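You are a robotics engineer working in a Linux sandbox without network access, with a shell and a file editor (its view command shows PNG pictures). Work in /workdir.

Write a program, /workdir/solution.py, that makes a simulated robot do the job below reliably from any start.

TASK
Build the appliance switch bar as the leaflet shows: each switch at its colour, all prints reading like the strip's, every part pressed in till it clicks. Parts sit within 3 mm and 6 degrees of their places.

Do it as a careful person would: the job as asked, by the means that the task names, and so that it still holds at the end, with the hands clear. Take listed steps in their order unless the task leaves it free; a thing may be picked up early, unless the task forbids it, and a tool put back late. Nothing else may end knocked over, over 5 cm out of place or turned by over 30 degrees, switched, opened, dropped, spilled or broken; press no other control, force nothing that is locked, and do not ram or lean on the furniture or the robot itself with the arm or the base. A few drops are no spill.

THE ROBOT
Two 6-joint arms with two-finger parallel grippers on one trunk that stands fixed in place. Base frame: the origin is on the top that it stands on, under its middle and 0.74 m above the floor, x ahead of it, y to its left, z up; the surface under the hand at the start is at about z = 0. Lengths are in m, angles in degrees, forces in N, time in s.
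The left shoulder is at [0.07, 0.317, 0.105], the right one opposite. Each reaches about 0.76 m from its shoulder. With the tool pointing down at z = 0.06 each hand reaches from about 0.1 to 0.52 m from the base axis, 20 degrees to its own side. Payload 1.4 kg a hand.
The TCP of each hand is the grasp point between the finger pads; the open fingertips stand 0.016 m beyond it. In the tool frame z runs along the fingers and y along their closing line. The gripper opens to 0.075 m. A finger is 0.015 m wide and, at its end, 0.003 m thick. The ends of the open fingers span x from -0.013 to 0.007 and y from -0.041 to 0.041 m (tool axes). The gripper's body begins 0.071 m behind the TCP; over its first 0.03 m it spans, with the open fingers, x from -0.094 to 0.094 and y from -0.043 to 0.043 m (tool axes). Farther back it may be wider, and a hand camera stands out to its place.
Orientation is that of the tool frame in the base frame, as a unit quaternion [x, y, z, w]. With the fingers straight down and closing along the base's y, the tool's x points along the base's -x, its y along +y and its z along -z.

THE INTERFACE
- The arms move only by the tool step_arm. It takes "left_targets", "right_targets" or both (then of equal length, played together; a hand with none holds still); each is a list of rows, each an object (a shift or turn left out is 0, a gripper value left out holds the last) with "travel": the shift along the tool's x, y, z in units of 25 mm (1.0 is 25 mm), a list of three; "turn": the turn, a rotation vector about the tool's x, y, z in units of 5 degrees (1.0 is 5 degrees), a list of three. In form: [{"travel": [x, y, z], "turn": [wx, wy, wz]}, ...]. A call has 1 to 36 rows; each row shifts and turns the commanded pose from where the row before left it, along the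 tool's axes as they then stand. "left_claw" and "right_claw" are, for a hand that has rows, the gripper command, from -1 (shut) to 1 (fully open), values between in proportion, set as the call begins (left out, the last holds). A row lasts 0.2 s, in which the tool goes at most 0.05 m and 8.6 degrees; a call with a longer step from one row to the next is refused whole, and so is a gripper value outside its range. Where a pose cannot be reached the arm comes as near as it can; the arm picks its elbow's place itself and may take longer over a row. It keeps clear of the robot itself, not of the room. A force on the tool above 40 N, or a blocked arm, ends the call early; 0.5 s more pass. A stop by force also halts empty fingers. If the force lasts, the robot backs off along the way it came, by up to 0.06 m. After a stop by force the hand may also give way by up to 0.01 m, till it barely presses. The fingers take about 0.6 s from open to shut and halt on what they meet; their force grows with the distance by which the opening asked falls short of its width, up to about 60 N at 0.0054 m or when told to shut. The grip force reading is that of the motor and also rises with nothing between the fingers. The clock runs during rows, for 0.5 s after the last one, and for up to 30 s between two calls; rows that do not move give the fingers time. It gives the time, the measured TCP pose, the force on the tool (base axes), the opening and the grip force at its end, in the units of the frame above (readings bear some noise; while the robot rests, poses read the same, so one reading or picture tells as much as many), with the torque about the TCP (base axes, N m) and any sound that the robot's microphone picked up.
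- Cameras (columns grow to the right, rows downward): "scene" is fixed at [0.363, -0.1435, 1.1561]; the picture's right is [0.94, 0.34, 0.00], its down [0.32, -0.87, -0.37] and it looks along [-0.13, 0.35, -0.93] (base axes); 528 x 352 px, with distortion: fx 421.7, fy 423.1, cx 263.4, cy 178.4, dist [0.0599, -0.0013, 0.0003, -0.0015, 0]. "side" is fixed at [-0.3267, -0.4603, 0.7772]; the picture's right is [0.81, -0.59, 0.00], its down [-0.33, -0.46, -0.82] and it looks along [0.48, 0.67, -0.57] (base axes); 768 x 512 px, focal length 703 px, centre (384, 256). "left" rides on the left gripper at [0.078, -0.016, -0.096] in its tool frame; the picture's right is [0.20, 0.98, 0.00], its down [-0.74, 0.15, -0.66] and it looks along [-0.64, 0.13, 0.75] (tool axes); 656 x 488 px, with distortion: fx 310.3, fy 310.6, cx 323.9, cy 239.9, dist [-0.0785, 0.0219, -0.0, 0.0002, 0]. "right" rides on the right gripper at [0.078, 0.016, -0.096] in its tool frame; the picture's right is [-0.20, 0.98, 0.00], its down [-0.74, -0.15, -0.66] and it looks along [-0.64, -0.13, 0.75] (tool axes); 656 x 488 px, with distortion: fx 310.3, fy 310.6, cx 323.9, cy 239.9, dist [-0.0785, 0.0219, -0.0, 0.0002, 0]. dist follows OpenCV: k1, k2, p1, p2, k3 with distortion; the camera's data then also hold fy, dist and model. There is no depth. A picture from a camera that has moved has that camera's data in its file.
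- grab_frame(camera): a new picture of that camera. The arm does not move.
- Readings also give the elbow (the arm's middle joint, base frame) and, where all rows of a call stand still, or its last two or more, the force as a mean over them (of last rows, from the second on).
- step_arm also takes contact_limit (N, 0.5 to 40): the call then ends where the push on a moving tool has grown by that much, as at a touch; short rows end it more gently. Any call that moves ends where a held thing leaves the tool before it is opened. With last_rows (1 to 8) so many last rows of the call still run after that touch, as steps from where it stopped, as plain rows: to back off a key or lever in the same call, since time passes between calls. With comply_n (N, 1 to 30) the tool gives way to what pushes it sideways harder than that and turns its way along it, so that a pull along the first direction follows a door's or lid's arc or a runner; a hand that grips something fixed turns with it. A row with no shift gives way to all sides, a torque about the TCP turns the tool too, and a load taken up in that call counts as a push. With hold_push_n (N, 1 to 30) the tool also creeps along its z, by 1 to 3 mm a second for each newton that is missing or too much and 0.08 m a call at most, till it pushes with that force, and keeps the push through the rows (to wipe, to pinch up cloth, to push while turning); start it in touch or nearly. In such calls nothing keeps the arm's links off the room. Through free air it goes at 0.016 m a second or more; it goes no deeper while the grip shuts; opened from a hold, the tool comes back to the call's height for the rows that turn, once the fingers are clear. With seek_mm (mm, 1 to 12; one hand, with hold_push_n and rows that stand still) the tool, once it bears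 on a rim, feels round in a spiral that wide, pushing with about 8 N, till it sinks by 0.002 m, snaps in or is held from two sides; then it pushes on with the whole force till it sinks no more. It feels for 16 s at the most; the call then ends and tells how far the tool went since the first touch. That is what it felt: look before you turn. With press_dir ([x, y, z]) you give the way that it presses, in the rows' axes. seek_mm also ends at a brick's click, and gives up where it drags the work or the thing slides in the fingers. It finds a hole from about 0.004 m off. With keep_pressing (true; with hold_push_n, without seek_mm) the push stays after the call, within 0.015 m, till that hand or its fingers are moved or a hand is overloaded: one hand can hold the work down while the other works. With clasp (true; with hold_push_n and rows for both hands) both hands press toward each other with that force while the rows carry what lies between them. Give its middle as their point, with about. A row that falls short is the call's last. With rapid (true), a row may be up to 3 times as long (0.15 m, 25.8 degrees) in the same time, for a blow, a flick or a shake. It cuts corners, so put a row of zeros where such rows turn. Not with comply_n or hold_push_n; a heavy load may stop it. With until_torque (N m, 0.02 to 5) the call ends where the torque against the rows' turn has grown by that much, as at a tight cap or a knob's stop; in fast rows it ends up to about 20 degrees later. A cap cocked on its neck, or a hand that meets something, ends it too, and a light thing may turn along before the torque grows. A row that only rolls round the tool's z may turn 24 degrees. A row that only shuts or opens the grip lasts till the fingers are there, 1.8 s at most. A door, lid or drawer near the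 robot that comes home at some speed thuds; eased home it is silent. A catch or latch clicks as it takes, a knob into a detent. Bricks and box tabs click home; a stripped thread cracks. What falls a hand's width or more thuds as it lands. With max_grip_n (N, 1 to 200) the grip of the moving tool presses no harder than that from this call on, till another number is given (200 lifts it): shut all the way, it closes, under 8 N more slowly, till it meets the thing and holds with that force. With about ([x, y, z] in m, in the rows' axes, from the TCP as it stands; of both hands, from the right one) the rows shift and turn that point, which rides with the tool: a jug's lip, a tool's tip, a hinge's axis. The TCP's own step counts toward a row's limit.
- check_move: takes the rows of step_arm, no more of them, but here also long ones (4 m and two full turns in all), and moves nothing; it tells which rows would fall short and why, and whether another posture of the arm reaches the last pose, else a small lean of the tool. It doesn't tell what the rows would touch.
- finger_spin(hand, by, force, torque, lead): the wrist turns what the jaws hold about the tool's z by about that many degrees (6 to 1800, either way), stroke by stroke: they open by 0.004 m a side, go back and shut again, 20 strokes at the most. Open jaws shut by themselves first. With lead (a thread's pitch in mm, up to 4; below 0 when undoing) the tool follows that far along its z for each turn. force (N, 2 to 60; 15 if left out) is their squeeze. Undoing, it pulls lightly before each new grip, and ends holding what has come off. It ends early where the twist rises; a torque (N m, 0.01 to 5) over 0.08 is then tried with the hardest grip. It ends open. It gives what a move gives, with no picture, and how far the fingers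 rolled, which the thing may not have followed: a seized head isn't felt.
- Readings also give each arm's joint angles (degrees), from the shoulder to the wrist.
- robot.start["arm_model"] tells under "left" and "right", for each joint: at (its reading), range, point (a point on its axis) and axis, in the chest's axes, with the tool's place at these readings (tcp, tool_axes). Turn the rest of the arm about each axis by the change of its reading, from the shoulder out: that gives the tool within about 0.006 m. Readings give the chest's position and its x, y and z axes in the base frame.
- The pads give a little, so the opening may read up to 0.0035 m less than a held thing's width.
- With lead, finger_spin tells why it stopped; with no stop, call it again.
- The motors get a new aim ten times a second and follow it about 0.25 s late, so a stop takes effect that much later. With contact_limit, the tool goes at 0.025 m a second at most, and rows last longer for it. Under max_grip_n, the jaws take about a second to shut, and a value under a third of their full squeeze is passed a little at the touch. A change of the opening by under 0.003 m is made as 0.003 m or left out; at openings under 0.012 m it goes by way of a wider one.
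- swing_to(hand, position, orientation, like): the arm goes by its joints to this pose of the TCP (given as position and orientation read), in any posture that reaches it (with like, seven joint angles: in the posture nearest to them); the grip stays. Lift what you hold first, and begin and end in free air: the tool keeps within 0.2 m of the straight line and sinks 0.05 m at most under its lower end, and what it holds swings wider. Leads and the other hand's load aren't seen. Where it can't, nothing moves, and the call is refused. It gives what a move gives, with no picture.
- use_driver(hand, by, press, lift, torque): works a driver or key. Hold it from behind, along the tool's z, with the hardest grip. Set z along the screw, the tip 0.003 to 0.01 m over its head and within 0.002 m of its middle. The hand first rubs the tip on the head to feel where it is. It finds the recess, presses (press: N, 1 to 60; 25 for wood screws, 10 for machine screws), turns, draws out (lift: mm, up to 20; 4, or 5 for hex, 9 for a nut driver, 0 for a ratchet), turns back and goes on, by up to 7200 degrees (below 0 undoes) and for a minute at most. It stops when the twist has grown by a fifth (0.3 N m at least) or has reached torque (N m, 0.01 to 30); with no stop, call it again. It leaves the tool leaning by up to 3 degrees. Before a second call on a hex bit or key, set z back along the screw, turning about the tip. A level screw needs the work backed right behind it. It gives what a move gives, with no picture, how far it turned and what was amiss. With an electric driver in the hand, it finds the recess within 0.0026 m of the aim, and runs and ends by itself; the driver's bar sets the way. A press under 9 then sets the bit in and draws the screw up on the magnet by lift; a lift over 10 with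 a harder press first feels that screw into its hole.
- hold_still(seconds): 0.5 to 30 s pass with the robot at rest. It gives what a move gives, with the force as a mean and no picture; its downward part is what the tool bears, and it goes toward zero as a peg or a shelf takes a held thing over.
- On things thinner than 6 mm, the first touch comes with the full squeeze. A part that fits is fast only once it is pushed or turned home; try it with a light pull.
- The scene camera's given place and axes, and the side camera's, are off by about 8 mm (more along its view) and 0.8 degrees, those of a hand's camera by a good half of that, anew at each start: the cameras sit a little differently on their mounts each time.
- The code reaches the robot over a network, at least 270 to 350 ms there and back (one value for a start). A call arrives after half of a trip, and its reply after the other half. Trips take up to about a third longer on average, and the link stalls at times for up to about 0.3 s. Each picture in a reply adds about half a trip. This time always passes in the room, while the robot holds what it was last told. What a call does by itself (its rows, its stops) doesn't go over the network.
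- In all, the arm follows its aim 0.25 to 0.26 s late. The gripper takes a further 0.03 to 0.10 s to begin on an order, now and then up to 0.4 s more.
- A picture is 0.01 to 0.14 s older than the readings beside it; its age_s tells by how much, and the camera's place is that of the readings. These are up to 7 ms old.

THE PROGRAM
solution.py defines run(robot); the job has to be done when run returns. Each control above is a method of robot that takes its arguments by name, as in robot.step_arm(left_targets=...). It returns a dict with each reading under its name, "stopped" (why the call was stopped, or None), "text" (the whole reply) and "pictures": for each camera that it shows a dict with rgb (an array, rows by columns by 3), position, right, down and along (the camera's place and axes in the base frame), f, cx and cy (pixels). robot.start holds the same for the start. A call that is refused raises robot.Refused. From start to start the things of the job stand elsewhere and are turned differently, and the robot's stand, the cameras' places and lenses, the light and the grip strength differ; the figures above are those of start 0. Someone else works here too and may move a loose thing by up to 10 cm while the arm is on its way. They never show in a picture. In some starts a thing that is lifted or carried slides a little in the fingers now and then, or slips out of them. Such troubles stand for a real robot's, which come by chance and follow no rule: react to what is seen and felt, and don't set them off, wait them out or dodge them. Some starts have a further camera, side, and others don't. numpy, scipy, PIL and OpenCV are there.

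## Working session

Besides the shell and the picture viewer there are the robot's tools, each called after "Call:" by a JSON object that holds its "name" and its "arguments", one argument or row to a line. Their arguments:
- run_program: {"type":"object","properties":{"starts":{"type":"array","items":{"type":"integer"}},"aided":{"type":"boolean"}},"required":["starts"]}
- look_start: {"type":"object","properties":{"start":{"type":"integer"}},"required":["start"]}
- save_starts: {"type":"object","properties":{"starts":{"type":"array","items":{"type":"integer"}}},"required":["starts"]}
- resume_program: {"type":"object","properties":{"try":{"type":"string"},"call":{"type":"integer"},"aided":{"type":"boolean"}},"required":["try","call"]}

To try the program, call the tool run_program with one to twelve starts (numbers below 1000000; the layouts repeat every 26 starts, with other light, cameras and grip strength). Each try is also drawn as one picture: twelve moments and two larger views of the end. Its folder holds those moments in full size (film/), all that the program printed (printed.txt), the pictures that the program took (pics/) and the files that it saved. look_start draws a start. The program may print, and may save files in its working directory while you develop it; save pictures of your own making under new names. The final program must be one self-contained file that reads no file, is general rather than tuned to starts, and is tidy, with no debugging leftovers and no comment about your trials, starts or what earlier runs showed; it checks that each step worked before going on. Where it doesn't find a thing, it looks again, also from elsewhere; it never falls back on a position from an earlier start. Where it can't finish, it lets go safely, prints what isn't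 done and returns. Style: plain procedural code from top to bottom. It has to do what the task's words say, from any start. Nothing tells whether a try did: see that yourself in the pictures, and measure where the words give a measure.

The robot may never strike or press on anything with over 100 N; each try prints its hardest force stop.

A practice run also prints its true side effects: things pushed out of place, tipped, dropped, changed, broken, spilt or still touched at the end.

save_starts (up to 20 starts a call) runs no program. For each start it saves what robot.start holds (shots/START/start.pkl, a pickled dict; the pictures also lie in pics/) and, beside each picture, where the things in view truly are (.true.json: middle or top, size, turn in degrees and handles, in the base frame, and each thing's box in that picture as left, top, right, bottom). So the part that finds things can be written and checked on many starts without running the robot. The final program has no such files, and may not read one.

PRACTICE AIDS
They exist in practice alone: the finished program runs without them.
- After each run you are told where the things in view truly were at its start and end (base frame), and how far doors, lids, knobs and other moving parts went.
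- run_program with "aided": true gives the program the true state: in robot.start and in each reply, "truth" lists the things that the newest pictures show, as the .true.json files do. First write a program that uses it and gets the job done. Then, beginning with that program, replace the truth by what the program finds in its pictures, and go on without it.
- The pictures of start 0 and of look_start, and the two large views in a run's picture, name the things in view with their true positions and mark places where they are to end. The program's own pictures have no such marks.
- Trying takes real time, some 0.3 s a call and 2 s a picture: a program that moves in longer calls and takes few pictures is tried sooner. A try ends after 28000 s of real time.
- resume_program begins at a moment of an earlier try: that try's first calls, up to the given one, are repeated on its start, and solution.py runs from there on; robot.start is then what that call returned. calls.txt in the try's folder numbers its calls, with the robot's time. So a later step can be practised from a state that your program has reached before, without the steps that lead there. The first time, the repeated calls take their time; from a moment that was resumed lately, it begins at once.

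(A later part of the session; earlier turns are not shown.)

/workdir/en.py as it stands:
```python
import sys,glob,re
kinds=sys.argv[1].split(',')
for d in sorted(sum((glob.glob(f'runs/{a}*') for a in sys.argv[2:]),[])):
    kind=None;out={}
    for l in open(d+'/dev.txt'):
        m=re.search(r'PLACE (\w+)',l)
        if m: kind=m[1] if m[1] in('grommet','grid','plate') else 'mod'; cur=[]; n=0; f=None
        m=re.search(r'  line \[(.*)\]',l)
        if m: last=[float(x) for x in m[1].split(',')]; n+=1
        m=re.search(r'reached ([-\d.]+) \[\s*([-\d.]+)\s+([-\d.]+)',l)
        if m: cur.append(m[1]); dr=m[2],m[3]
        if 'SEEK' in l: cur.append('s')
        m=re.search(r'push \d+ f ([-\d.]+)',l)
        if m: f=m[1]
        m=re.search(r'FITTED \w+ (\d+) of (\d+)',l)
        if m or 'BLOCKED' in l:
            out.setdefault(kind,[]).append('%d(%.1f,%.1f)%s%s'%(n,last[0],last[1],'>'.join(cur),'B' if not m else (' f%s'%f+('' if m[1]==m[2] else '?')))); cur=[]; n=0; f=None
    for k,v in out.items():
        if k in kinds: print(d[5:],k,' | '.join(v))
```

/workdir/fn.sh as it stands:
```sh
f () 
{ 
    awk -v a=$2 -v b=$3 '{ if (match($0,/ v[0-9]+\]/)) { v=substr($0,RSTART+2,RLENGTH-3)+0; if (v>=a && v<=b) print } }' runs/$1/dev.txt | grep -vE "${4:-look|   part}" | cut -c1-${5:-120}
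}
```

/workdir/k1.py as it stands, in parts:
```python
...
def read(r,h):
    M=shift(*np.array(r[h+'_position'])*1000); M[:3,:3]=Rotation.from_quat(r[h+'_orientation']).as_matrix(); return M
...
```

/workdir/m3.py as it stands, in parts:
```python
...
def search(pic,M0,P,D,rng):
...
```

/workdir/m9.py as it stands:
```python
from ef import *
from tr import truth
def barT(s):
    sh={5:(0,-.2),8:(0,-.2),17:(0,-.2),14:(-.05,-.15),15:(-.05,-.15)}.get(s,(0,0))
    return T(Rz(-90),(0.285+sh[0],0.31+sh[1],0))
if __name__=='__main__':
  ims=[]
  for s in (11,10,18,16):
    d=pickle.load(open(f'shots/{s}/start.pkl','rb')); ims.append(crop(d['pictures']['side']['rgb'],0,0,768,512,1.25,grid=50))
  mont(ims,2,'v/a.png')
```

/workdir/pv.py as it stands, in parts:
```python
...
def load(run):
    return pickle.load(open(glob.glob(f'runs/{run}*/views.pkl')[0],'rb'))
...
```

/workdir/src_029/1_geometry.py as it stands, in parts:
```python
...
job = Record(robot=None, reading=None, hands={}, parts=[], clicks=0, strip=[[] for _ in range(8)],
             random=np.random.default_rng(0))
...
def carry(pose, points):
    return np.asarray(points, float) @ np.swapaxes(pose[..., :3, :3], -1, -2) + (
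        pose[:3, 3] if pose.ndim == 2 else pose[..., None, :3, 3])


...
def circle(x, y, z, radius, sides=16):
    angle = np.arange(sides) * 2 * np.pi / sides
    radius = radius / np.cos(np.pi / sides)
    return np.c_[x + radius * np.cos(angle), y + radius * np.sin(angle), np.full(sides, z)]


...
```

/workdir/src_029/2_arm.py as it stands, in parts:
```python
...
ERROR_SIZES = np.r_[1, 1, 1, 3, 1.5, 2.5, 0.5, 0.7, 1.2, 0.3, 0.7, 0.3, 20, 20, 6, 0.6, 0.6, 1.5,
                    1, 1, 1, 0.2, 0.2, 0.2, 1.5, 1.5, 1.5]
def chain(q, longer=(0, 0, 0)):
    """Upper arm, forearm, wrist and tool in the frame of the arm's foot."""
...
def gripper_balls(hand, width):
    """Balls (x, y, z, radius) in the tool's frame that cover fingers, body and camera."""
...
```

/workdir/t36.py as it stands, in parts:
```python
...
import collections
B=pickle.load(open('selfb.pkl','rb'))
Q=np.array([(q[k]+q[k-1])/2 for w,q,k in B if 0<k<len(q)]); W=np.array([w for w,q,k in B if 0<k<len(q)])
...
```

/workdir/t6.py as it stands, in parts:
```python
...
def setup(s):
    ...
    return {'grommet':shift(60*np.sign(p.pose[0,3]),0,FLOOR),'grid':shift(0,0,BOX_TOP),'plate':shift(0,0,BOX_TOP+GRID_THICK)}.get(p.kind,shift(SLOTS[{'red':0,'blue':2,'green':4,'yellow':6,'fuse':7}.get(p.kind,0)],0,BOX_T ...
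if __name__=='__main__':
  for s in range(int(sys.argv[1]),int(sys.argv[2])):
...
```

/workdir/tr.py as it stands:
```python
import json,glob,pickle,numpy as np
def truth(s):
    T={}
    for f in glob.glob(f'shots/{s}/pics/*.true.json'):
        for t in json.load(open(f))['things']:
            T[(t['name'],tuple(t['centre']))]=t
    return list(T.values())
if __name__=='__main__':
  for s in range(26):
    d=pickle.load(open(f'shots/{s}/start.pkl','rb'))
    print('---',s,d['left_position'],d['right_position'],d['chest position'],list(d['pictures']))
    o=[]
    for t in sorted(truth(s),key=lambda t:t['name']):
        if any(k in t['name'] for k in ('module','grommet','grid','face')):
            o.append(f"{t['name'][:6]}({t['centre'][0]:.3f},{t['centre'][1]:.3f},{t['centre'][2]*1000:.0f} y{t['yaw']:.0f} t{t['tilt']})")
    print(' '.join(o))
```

View /workdir/runs/029_start42/film.png

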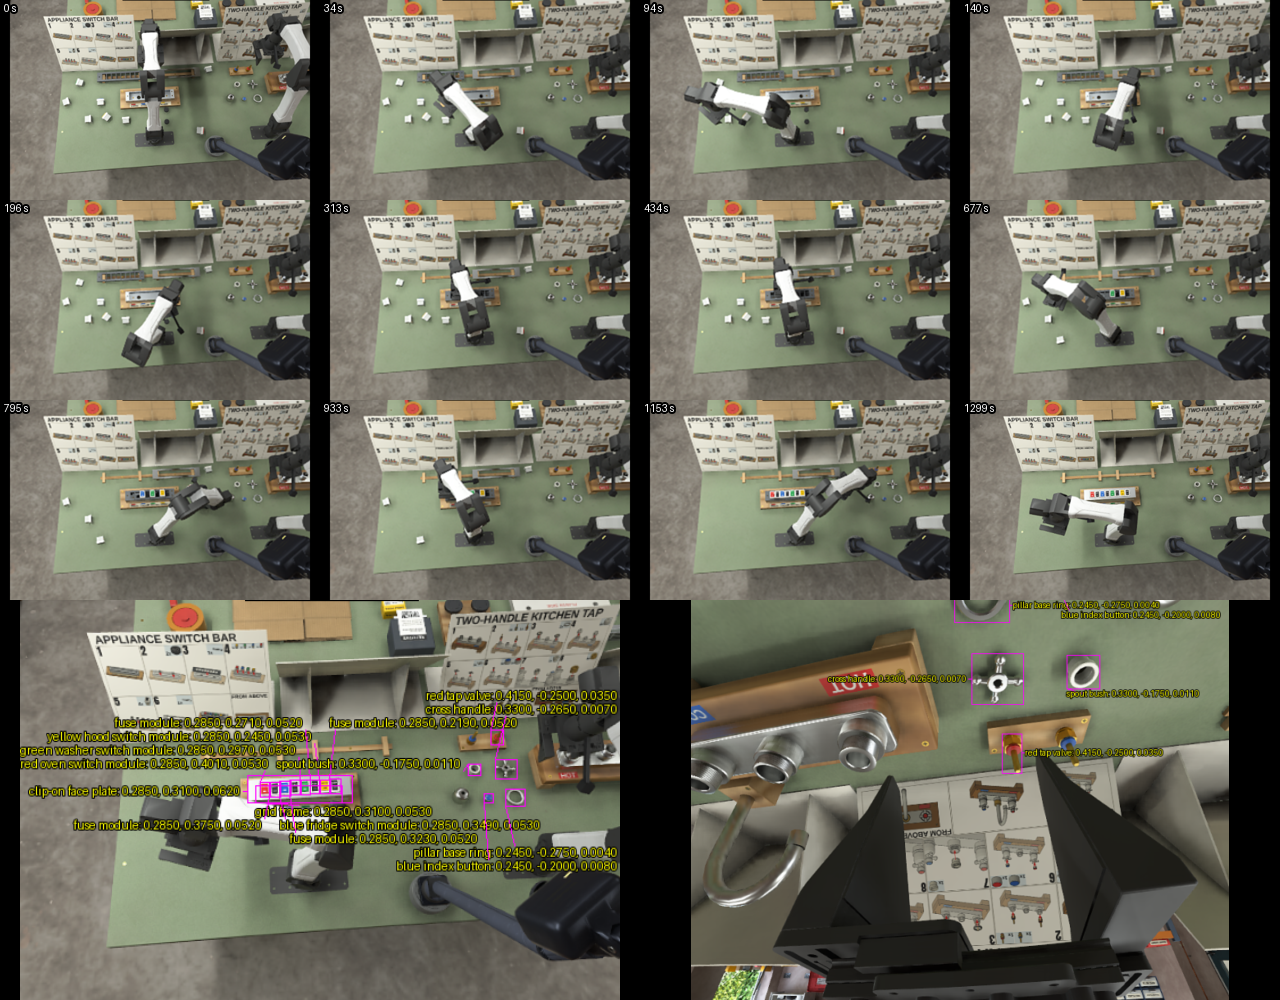

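```bash
cd /workdir; . ./fn.sh; f 029_start37 120 123 "   part|hold|push|line|enter" 150 | head -42; f 029_start42 23 25 "   part|hold|push|line|enter" 170 | head -30
```

```text
[564 1139s v120] look left at [-14.9  -0.5 100.4] q [ -3.  -9. 118.  72.   2.  88.] placed bias [-0.3  0.1 -0.  -0.  -0.2  0.2]
[566 1141s v121] look left at [-15.4  -0.4  99.6] q [ -3.  -9. 118.  72.   2.  88.] placed bias [ 0.3 -0.  -0.1 -0.  -0.1 -0. ]
[571 1150s v121]   REPLY step_arm None | ['heard: snap'] ['heard']
[572 1154s v121]   FITTED fuse 10 of 10
[574 1159s v121] PICK fuse at [ -81.5 -156.6   11.4] left cost 1 from [ 0.8 -0.   0.5] x [ 0.5  0.  -0.8]
[576 1164s v121]   REFUSED [ 86.   2. 134.  70.  14. -27.] goal [ 87.  -1. 129.  78.  13. -26.]
[576 1164s v121] TROUBLE no clear way for the arm
[577 1165s v121] PICK fuse at [ -81.5 -156.6   11.4] left cost 0 from [ 1.  -0.   0.1] x [ 0.1  0.  -1. ]
[578 1165s v121]   REFUSED [ 70. -27. 140.  69.   0. -47.] goal [ 70. -28. 137.  73.   0. -47.]
[578 1165s v121] TROUBLE no clear way for the arm
[579 1172s v121] PICK fuse at [ -81.5 -156.6   11.4] left cost 1 from [ 1.  -0.   0.3] x [ 0.3  0.  -1. ]
[580 1172s v121]   REFUSED [ 78. -18. 138.  70.   6. -38.] goal [ 78. -19. 135.  74.   6. -38.]
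[580 1172s v121] TROUBLE no clear way for the arm
[581 1181s v121] SHOVE fuse [ -81.5 -156.6   11.4] left [-28.3  40.    0. ]
[583 1194s v121]   REFUSED [ 92. -18. 140.  78.   5. -58.] goal [ 92. -18. 138.  80.   5. -58.]
[583 1194s v121] TROUBLE no clear way for the arm
[584 1195s v121] PICK fuse at [ -81.5 -156.6   11.4] left cost 1 from [ 0.9 -0.   0.4] x [ 0.4  0.  -0.9]
[586 1206s v121]   REFUSED [ 83.  -9. 135.  72.  10. -32.] goal [ 83. -10. 132.  76.  10. -32.]
[586 1206s v121] TROUBLE no clear way for the arm
[587 1208s v121] SHOVE fuse [ -81.5 -156.6   11.4] left [-32.7  36.5   0. ]
[589 1218s v121]   REFUSED [ 66. -18. 146.  67.  -5. -55.] goal [ 66. -21. 137.  79.  -5. -55.]
[589 1218s v121] TROUBLE no clear way for the arm
[590 1220s v121] PICK fuse at [ -81.5 -156.6   11.4] left cost 1 from [ 1.  -0.  -0.1] x [-0.1  0.  -1. ]
[592 1230s v121]   REFUSED [ 59. -35. 142.  69.  -8. -57.] goal [ 58. -35. 139.  72.  -8. -58.]
[592 1230s v121] TROUBLE no clear way for the arm
[593 1231s v121] SHOVE fuse [ -81.5 -156.6   11.4] left [-34.   35.3   0. ]
[595 1242s v121]   REFUSED [ 85. -14. 139.  78.   3. -58.] goal [ 85. -15. 137.  80.   3. -58.]
[595 1242s v121] TROUBLE no clear way for the arm
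[596 1244s v121] PICK fuse at [ -81.5 -156.6   11.4] left cost 8 from [ 1.  -0.  -0.2] x [-0.2  0.  -1. ]
[598 1254s v121]   REFUSED [ 43. -39. 140.  75. -17. -71.] goal [ 44. -39. 140.  75. -17. -72.]
[598 1254s v121] TROUBLE no clear way for the arm
[599 1255s v121] SHOVE fuse [ -81.5 -156.6   11.4] left [-32.   37.1   0. ]
[601 1265s v121]   REFUSED [ 84.  -6. 136.  78.   3. -56.] goal [ 84.  -6. 134.  82.   2. -56.]
[601 1265s v121] TROUBLE no clear way for the arm
[602 1267s v121] PICK fuse at [ -81.5 -156.6   11.4] left cost 8 from [ 0.9 -0.  -0.4] x [-0.4  0.  -0.9]
[604 1277s v121]   REFUSED [ 26. -37. 140.  79. -26. -84.] goal [ 27. -39. 141.  79. -27. -89.]
[604 1277s v121] TROUBLE no clear way for the arm
[605 1278s v121] SHOVE fuse [ -81.5 -156.6   11.4] left [-28.6  39.8   0. ]
[607 1289s v121]   REFUSED [ 62. -26. 145.  71.  -8. -61.] goal [ 61. -28. 139.  78.  -8. -62.]
[607 1289s v121] TROUBLE no clear way for the arm
[608 1290s v121] SHOVE fuse [ -81.5 -156.6   11.4] left [-34.8  34.5   0. ]
[609 1290s v121]   REFUSED [ 47. -23. 144.  75.  11.  87.] goal [ 49. -24. 138.  83.  11.  88.]
[83 163s v23] look left at [60.   0.4 51.3] q [-11.  -2. 123.  54.  -2. -12.] placed bias [-0.   0.2 -0.1  0.  -0.2 -0.1]
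[87 170s v23]   REPLY step_arm None | ['heard: snap'] ['heard']
[88 175s v23]   FITTED grommet 1 of 1
[90 180s v23] PICK grommet at [  79.5 -139.4    6.7] left cost 0.0 from [-0.1 -0.   1. ] x [-1.   0.  -0.1]
[94 185s v24] look left at [  81.  -140.7   70.2] q [-30. -34. 140.  71.  -5. -45.] placed bias [-0.1 -0.1  0.   0.  -0.1 -0.1]
[94 185s v24]   refit True 0.77 grommet [-0.9 -0.4  0.  -0.2 -0.2 -0. ]
[95 185s v24]   REPLY step_arm None | ["left hand out of reach, approached as far as the arm can: row 9 (row 9: the arm would meet the robot's body; short by 0.004 m and 
[95 188s v24] TROUBLE the arm fell short
[98 194s v24] PICK grommet at [  80.1 -140.2    6.7] left cost 0.0 from [-0.1 -0.   1. ] x [-1.   0.  -0.1]
[99 194s v24]   REFUSED [-43. -35. 143.  71.   7.  60.] goal [-43. -36. 141.  74.   7.  61.]
[99 194s v24] TROUBLE no clear way for the arm
[101 201s v24] PICK grommet at [  80.1 -140.2    6.7] left cost 0.0 from [-0.3 -0.   1. ] x [-1.   0.  -0.3]
[102 201s v24]   REFUSED [-30. -38. 141.  75.  15.  72.] goal [-30. -39. 141.  75.  15.  73.]
[102 201s v24] TROUBLE no clear way for the arm
[103 204s v24] PICK grommet at [  80.1 -140.2    6.7] left cost 0.0 from [-0.1 -0.   1. ] x [-1.   0.  -0.1]
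[104 204s v24]   REFUSED [-30. -34. 145.  66.  -6. -46.] goal [-30. -35. 140.  71.  -6. -46.]
[104 204s v24] TROUBLE no clear way for the arm
[105 208s v24] SHOVE grommet [  80.1 -140.2    6.7] left [44.5 20.6  0. ]
[109 216s v25] look left at [  61.6 -142.3   70.1] q [-17. -20. 136.  76.  -0. -33.] placed bias [ 0.3  0.1  0.1 -0.  -0.1  0. ]
[109 216s v25]   refit True 0.71 grommet [-0.2 -0.1  0.2 -0.1  0.1 -0. ]
```

```bash
cd /workdir; . ./fn.sh; f 029_start29 32 42 "   part|hold|push|line|enter" 170 | head -30; python en.py mod 029 | sed 's/^029_//' | tr '|' '\n' | grep -B0 -A1 "B $" | grep -v "^--" | tr '\n' '|' | cut -c1-2500
```

```text
[142 246s v32] look left at [-25.1 -83.4  45.2] q [ 14. -24. 140.  62. -14. -62.] placed bias [-0.   0.  -0.   0.1 -0.1  0.2]
[142 246s v32] PLACE green [-220.   -20.    12.3] [1.  0.  0.1] False 1000
[145 253s v33] look left at [-211.   -13.    72.1] q [ 45.  10. 105.  57. -12. -33.] doubt [0.9 0.9 1.  0.4 0.4 0.3] bias [ 0.  0.  0. -0.  0. -0.]
[146 257s v33]   down [0.1 0.6 0.9] [0.4, 0.4, -0.2]
[148 262s v33] PICK green at [-219.8  -19.4   13.2] left cost 0 from [ 0.7 -0.   0.7] x [-0.7  0.   0.7]
[152 269s v34] look left at [-225.2  -48.    70.2] q [ 70.  -1. 121.  50.  41.  76.] placed bias [ 0.4  0.1 -0.1 -0.  -0.1 -0.1]
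[152 269s v34]   refit True 0.69 green [-1.1 -0.8 -1.7  0.7 -0.9 -0.3]
[153 273s v34]   arrive [ 0.3 -0.3  0.1] dq [ 0.   0.1 -0.2  0.3 -0.  -0.2] q [ 67.   2. 130.  34.  42.  71.] gap [9.] [-0.5, -1.7, -0.7]
[154 274s v34]   grip [-0.8  0.1  0.3] w 36.9 of 38 57.6
[156 277s v35] look left at [-222.6  -31.3   43.3] q [ 67.   1. 127.  38.  42.  71.] placed bias [-0.3 -0.5  0.5  0.1  0.   0.1]
[156 277s v35] PLACE green [-300.   -40.    22.2] [0. 0. 1.] False 1000
[159 283s v36] look left at [-278.2  -22.    80.9] q [ 32.  22. 105.  59. -41.  79.] doubt [1.1 1.  1.  0.4 0.4 0.3] bias [ 0. -0.  0. -0.  0.  0.]
[160 288s v36]   down [-0.3 -0.3 -0. ] [-0.1, 0.8, -0.7]
[162 293s v36] PICK green at [-300.2  -40.4   22.2] left cost 0 from [-0. -0.  1.] x [1. 0. 0.]
[165 301s v37] look left at [-297.5  -39.8   86.6] q [ 66.  24.  84.  72.  -1. -64.] doubt [1.  1.  1.  0.4 0.4 0.3] bias [ 0.  0.  0. -0.  0.  0.]
[165 301s v37]   refit True 0.76 green [ 2.2 -0.5 -0.7  0.5  0.8  1.1]
[166 306s v37]   arrive [0.2 1.  1.8] dq [-0.1  0.1 -0.6  0.7  0.  -0.2] q [ 65.  24.  93.  61.  -1. -66.] gap [25.3] [1.2, 0.1, -0.4]
[169 310s v37]   grip [-0.1 -0.4 -0.7] w 36.9 of 38 56.6
[171 312s v38] look left at [-296.9  -38.    56.4] q [ 65.  24.  91.  64.  -1. -66.] doubt [1.  1.  1.  0.4 0.4 0.3] bias [ 0.  0.  0. -0.  0. -0.]
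[171 312s v38] PLACE green [13.   0.  56.7] [0. 0. 1.] True 1000
[174 318s v39] look left at [ 12.7   0.2 120. ] q [ 10. -10. 114.  75.  -0. -80.] placed bias [ 0.3  0.3 -0.2  0.1  0.1  0.1]
[179 325s v40] look left at [14.1 -0.1 99.4] q [ 10.  -9. 118.  71.   0. -80.] placed bias [ 0.5 -0.1 -0.   0.1  0.1  0.1]
[181 327s v41] look left at [14.   0.4 99.4] q [ 10.  -9. 118.  71.   0. -79.] placed bias [ 0.4  0.1 -0.  -0.   0.1  0.1]
[186 336s v41]   REPLY step_arm None | ['heard: snap'] ['heard']
[187 341s v41]   FITTED green 4 of 4
[189 346s v41] PICK red at [184.9   5.4  12.5] right cost 0 from [ 0.7 -0.   0.7] x [-0.7  0.   0.7]
[191 350s v41] TROUBLE the right arm can't see the bar
[191 350s v41] PICK blue at [-248.5 -231.5   12.3] left cost 0 from [ 0.7 -0.   0.7] x [-0.7  0.   0.7]
[195 356s v42] look left at [-222.2 -217.5   71. ] q [ 76. -33. 146.  30. -28. -34.] doubt [1.  1.  1.  0.4 0.4 0.4] bias [-0. -0.  0.  0.  0. -0.]
[195 356s v42]   refit True 0.72 blue [-1.  -0.   0.9  1.3 -0.1 -0.1]
start27 mod 2(-0.3,0.3)19.8B | 3(-0.5,0.1)20.2B | 1(0.3,0.0)11.2>1.5 f14.4 | 3(0.3,0.1)20.2B | 2(0.6,0.0)20.3B | 1(0.1,0.1)21.0>13.1>s>11.9>1.3>s f19.1? | 3(-0.2,-0.1)18.1B | 1(0.1,0.4)12.5>1.2 f22.4? | 2(0.3,-0.5)19.2B | 2(0.1,-0.5)19.3B | 4(0.3,0.1)11.9>0.5 f12.8 | 2(0.2,-0.6)18.2B | 3(0.1,-0.5)18.3B | 2(0.3,0.0)17.8>-1.3>s>1.5 f12.2 | 2(0.5,0.4)19.1B | 1(0.5,-0.3)19.4B | 2(-0.2,0.0)19.4>0.5>s>0.6 f17.5 | 2(-0.0,-0.4)19.1B | 1(-0.0,0.3)10.5>0.1 f18.5 | 4(0.1,0.7)21.0B | 2(-0.1,0.1)22.1B | 3(0.2,0.3)21.8>22.1>sB | 3(-0.1,0.2)11.6>1.1 f17.3 | 4(0.1,0.5)22.2B | 2(0.5,-0.3)21.9B | 1(0.1,0.6)22.2>22.3>sB | 2(0.1,-0.4)12.1>0.9 f16.0 | 3(0.2,-0.2)20.3B | 2(-0.2,-0.4)10.7>-0.0 f17.2 | 5(0.7,-0.1)21.1B | 2(0.2,-0.3)21.1B | 4(0.3,-0.5)21.2>21.0>sB | 2(0.5,0.4)20.7B | 1(0.4,0.5)21.3B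 | 1(0.3,0.4)21.0>21.2>sB | 2(0.6,-0.2)11.6>1.7 f17.5 | 3(-0.3,-0.5)18.9B | 2(0.5,-0.3)18.7B | 3(-0.1,-0.6)18.7>-0.4>s>-0.3 f16.2 | 2(0.4,-0.2)19.0B | 1(-0.2,-0.4)12.5>-0.0 f15.7 | 5(1.5,-5.5)21.1B | 5(2.4,-6.1)21.3B | 5(2.5,-6.4)21.3>21.4>sB | 2(0.3,-0.4)11.6>1.0 f14.2 | 2(0.3,0.2)18.6B | 2(0.0,0.5)19.5B | 2(0.0,-0.4)11.0>-0.5 f15.5 | 2(-0.1,-0.1)20.3B | 5(-0.6,0.3)11.2>0.5 f11.7 |
```

```bash
cd /workdir; cat x9.py; cat > t45.py <<'EOF'
exec(open("t6.py").read().split("if __name__=='__main__'")[0])
B=pickle.load(open('selfb.pkl','rb')); setup(24); h=job.hands['left']; h.errors=0*ERROR_SIZES
Q=np.array([(q[k]+q[k-1])/2 for w,q,k in B if 0<k<len(q)]); W=np.array([w for w,q,k in B if 0<k<len(q)])
R=[]
for f in glob.glob('runs/02[089]*/dev.txt'):
    for l in open(f):
        m=re.search(r'REFUSED \[(.*?)\]',l)
        if m: R.append([float(x) for x in m[1].split()])
R=np.array(R); pickle.dump(R,open('refused.pkl','wb'))
def own(q,w):
    upper,fore,wrist,tool=chain(q); balls=gripper_balls(h,w); hp=carry(tool,balls[:,:3]); oa=carry(inv(upper),hp)
    tf=np.maximum(norm(hp[...,:2],axis=2)-46,hp[...,2]+20); oa[...,2]-=np.clip(oa[...,2],0,264)
    g=(np.minimum(tf,np.maximum(norm(oa[...,::2],axis=2)-35,np.abs(oa[...,1])-42))-np.minimum(balls[:,3],14)); return g.min(1),balls[g.argmin(1)]
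g,b=own(R,50)
for r,x,y in sorted(zip(R.tolist(),g,b),key=lambda t:t[0][5])[::2]: print(np.array(r)[1:],x.round(),y.round())
im=np.full((600,1200,3),255,np.uint8)
for w in (20,54,75):
    g2,b2=own(Q[W==w],w)
    for q,x,y in zip(Q[W==w],g2,b2): cv2.circle(im,(int(600+q[5]*5),int(400-x*8)),3,(255,0,0) if y[0]>40 else (0,160,0) if y[3]>10 else (0,0,0),-1)
for q,x in zip(R,g): cv2.circle(im,(int(600+q[5]*5),int(400-x*8)),4,(0,0,255),1)
for y in range(-20,50,10): cv2.line(im,(0,400-8*y),(1200,400-8*y),(200,200,200)); cv2.putText(im,str(y),(0,400-8*y),0,.5,0)
cv2.imwrite('v/a.png',im); print(len(Q))
EOF
python t45.py
```

```text
def run(robot):
    job.robot, job.reading = robot, robot.start
    for name in ("left", "right"):
        set_up_hand(name)
    take_reading(robot.start)
    L, R = job.hands['left'], job.hands['right']
    for hand in (L, R): park(hand)
    rng = np.random.default_rng(1); out = []
    for w, n in ((54, 420), (75, 120), (20, 120)):
        follow(L, [np.array([0, 5, 100, 60, 0, 0.0])], claw=claw_for(w))
        while n:
            rot = turn('z', rng.uniform(0, 360)) @ turn('y', rng.uniform(-52, 52)) @ turn('x', rng.normal(0, 8)) @ DOWN
            z = rng.choice([22, 30, 45, 60, 80, 120])
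            q = unchain(shift(np.linspace(250, 40, 36), 0, z - 105) @ rot)
            ok = np.cumprod(slack(q) > 0.5).astype(bool) & np.r_[True, np.cumprod(np.abs(np.diff(q, axis=0)).max(1) < 15).astype(bool)]
            if ok.sum() < 14: continue
            q = q[ok]; n -= 1
            try: text = robot.check_move(**targets(L, [L.command, *L.foot @ chain(q)[3]]))["text"]
            except robot.Refused as e: text = 'REF' + str(e)
            out.append((w, q, text))
    import pickle; pickle.dump(out, open('self.pkl', 'wb'))
[ -31.  154.   50.   36. -100.] 34.0 [-79.  35. -84.  17.]
[-39. 144.  73. -23. -89.] 5.0 [  9.  50. -60.   3.]
[ -3. 144.  70.  -4. -73.] -0.0 [-5. 27. 16.  0.]
[-39. 143.  69.  -9. -67.] 7.0 [  9.  50. -60.   3.]
[-18. 140.  78.   5. -58.] -7.0 [  8.  41. -34.   2.]
[-35. 142.  69.  -8. -57.] 8.0 [  9.  50. -60.   3.]
[-18. 146.  67.  -5. -55.] -3.0 [  9.  50. -60.   3.]
[-47. 157.  44. -27. -48.] 26.0 [ -2.  35. -84.  17.]
[-34. 145.  66.  -6. -46.] 2.0 [  9.  50. -60.   3.]
[  0. 134.  81.   9. -45.] 6.0 [ 8. 32. -7.  1.]
[-45. 158.  39. -24. -38.] 29.0 [  82.  -16. -102.   23.]
[-23. 139.  71.   6. -32.] 15.0 [  8.  48. -51.   2.]
[-17. 139.  74.   9. -32.] 6.0 [  8.  46. -44.   2.]
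[  2. 134.  70.  14. -27.] 29.0 [  82.  -16. -102.   23.]
[ 52.  51.  44. -17. -24.] 240.0 [ -44.    0. -180.   42.]
[ 10. 128.  78.  16. -23.] 31.0 [  82.  -16. -102.   23.]
[-36.  63.  81.  11. -18.] 124.0 [  82.  -16. -102.   23.]
[-56.  98.  54.  -9.  20.] 155.0 [  82.  -16. -102.   23.]
[-54.  98.  72. -18.  30.] 107.0 [  82.  -16. -102.   23.]
[ -5. 136.  72. -25.  40.] 28.0 [  8. -41. -34.   2.]
[-57. 103.  12.  39.  47.] 261.0 [ -44.    0. -180.   42.]
[-32. 153.  32.  34.  50.] 61.0 [  82.  -16. -102.   23.]
[-20. 138.  70. -14.  59.] 26.0 [  8. -48. -51.   2.]
[-53. 102.  85. -28.  63.] 122.0 [  82.  -16. -102.   23.]
[-38. 141.  75.  15.  72.] 1.0 [  8. -48. -51.   2.]
[-23. 148.  71.   4.  80.] -9.0 [  9. -50. -60.   3.]
[-23. 144.  75.  11.  87.] -2.0 [  8. -48. -51.   2.]
[-29. 145.  68.  17.  99.] 21.0 [-72. -44. -44.   2.]
591
```

View /workdir/v/a.png

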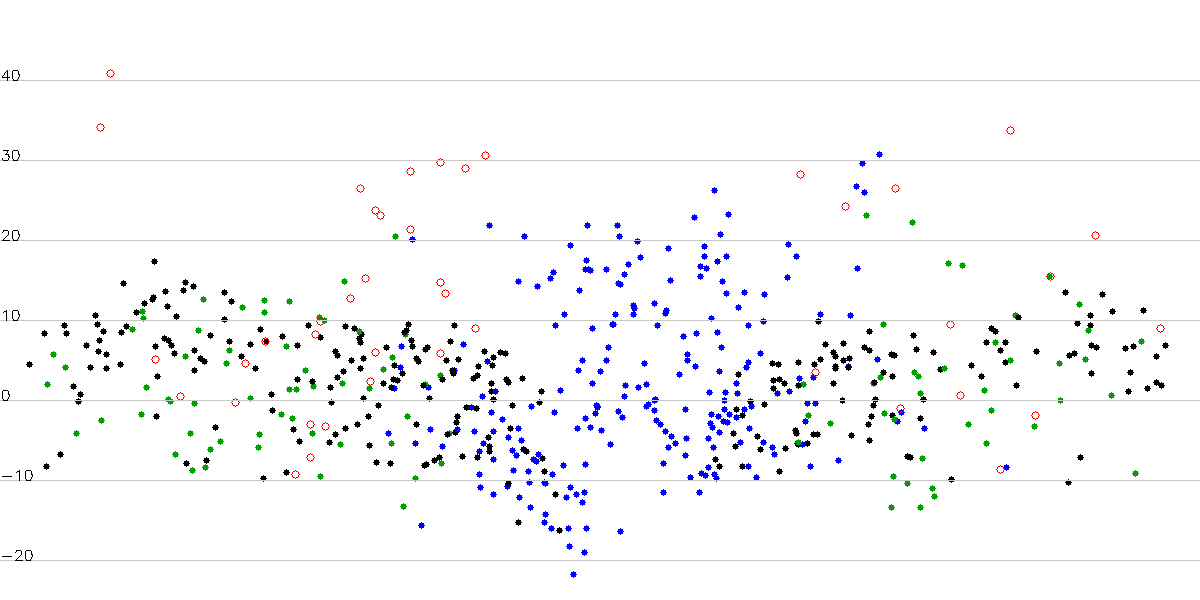

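```bash
cd /workdir; cat > t46.py <<'EOF'
exec(open("t6.py").read().split("if __name__=='__main__'")[0])
B=pickle.load(open('selfb.pkl','rb')); setup(24); h=job.hands['left']; h.errors=0*ERROR_SIZES
Q=np.array([(q[k]+q[k-1])/2 for w,q,k in B if 0<k<len(q)]); W=np.array([w for w,q,k in B if 0<k<len(q)])
R=pickle.load(open('refused.pkl','rb')); R=R[R[:,2]>120]
im=np.full((900,1800,3),255,np.uint8)
def scat(i,x,y,c,name,ring=False):
    x0,y0=600*i+100,700; col=cv2.applyColorMap((np.clip(c,0,1)*255).astype(np.uint8),cv2.COLORMAP_JET)[:,0]
    for a,b,k in zip(x,y,col): cv2.circle(im,(int(x0+a*3),int(y0-b*3)),5 if ring else 3,k.tolist(),1 if ring else -1)
    for g in range(-50,250,50): cv2.line(im,(x0-90,y0-3*g),(x0+480,y0-3*g),(220,220,220)); cv2.line(im,(x0+3*g,0),(x0+3*g,900),(220,220,220)) if 0<=g<=150 else 0
    cv2.putText(im,name,(x0,20),0,.6,0)
for QQ,ring in ((Q,False),(R,True)):
    m=(QQ[:,5]>-35)&(QQ[:,5]<40); up,fo,wr,T=chain(QQ[m])
    cam=carry(T,[(82,-16,-102)]); P=carry(inv(up),cam)[:,0]; scat(0,P[:,0],P[:,2],np.abs(P[:,1])/80,'cam in upper',ring)
    P=cam[:,0]; scat(1,P[:,0],P[:,2],np.abs(P[:,1])/80,'cam in foot',ring)
    P=T[:,:3,3]; scat(2,P[:,0],P[:,2],(QQ[m,5]+35)/75,'tcp in foot',ring)
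cv2.imwrite('v/a.png',im)
EOF
python t46.py
```

```text
(no output)
```

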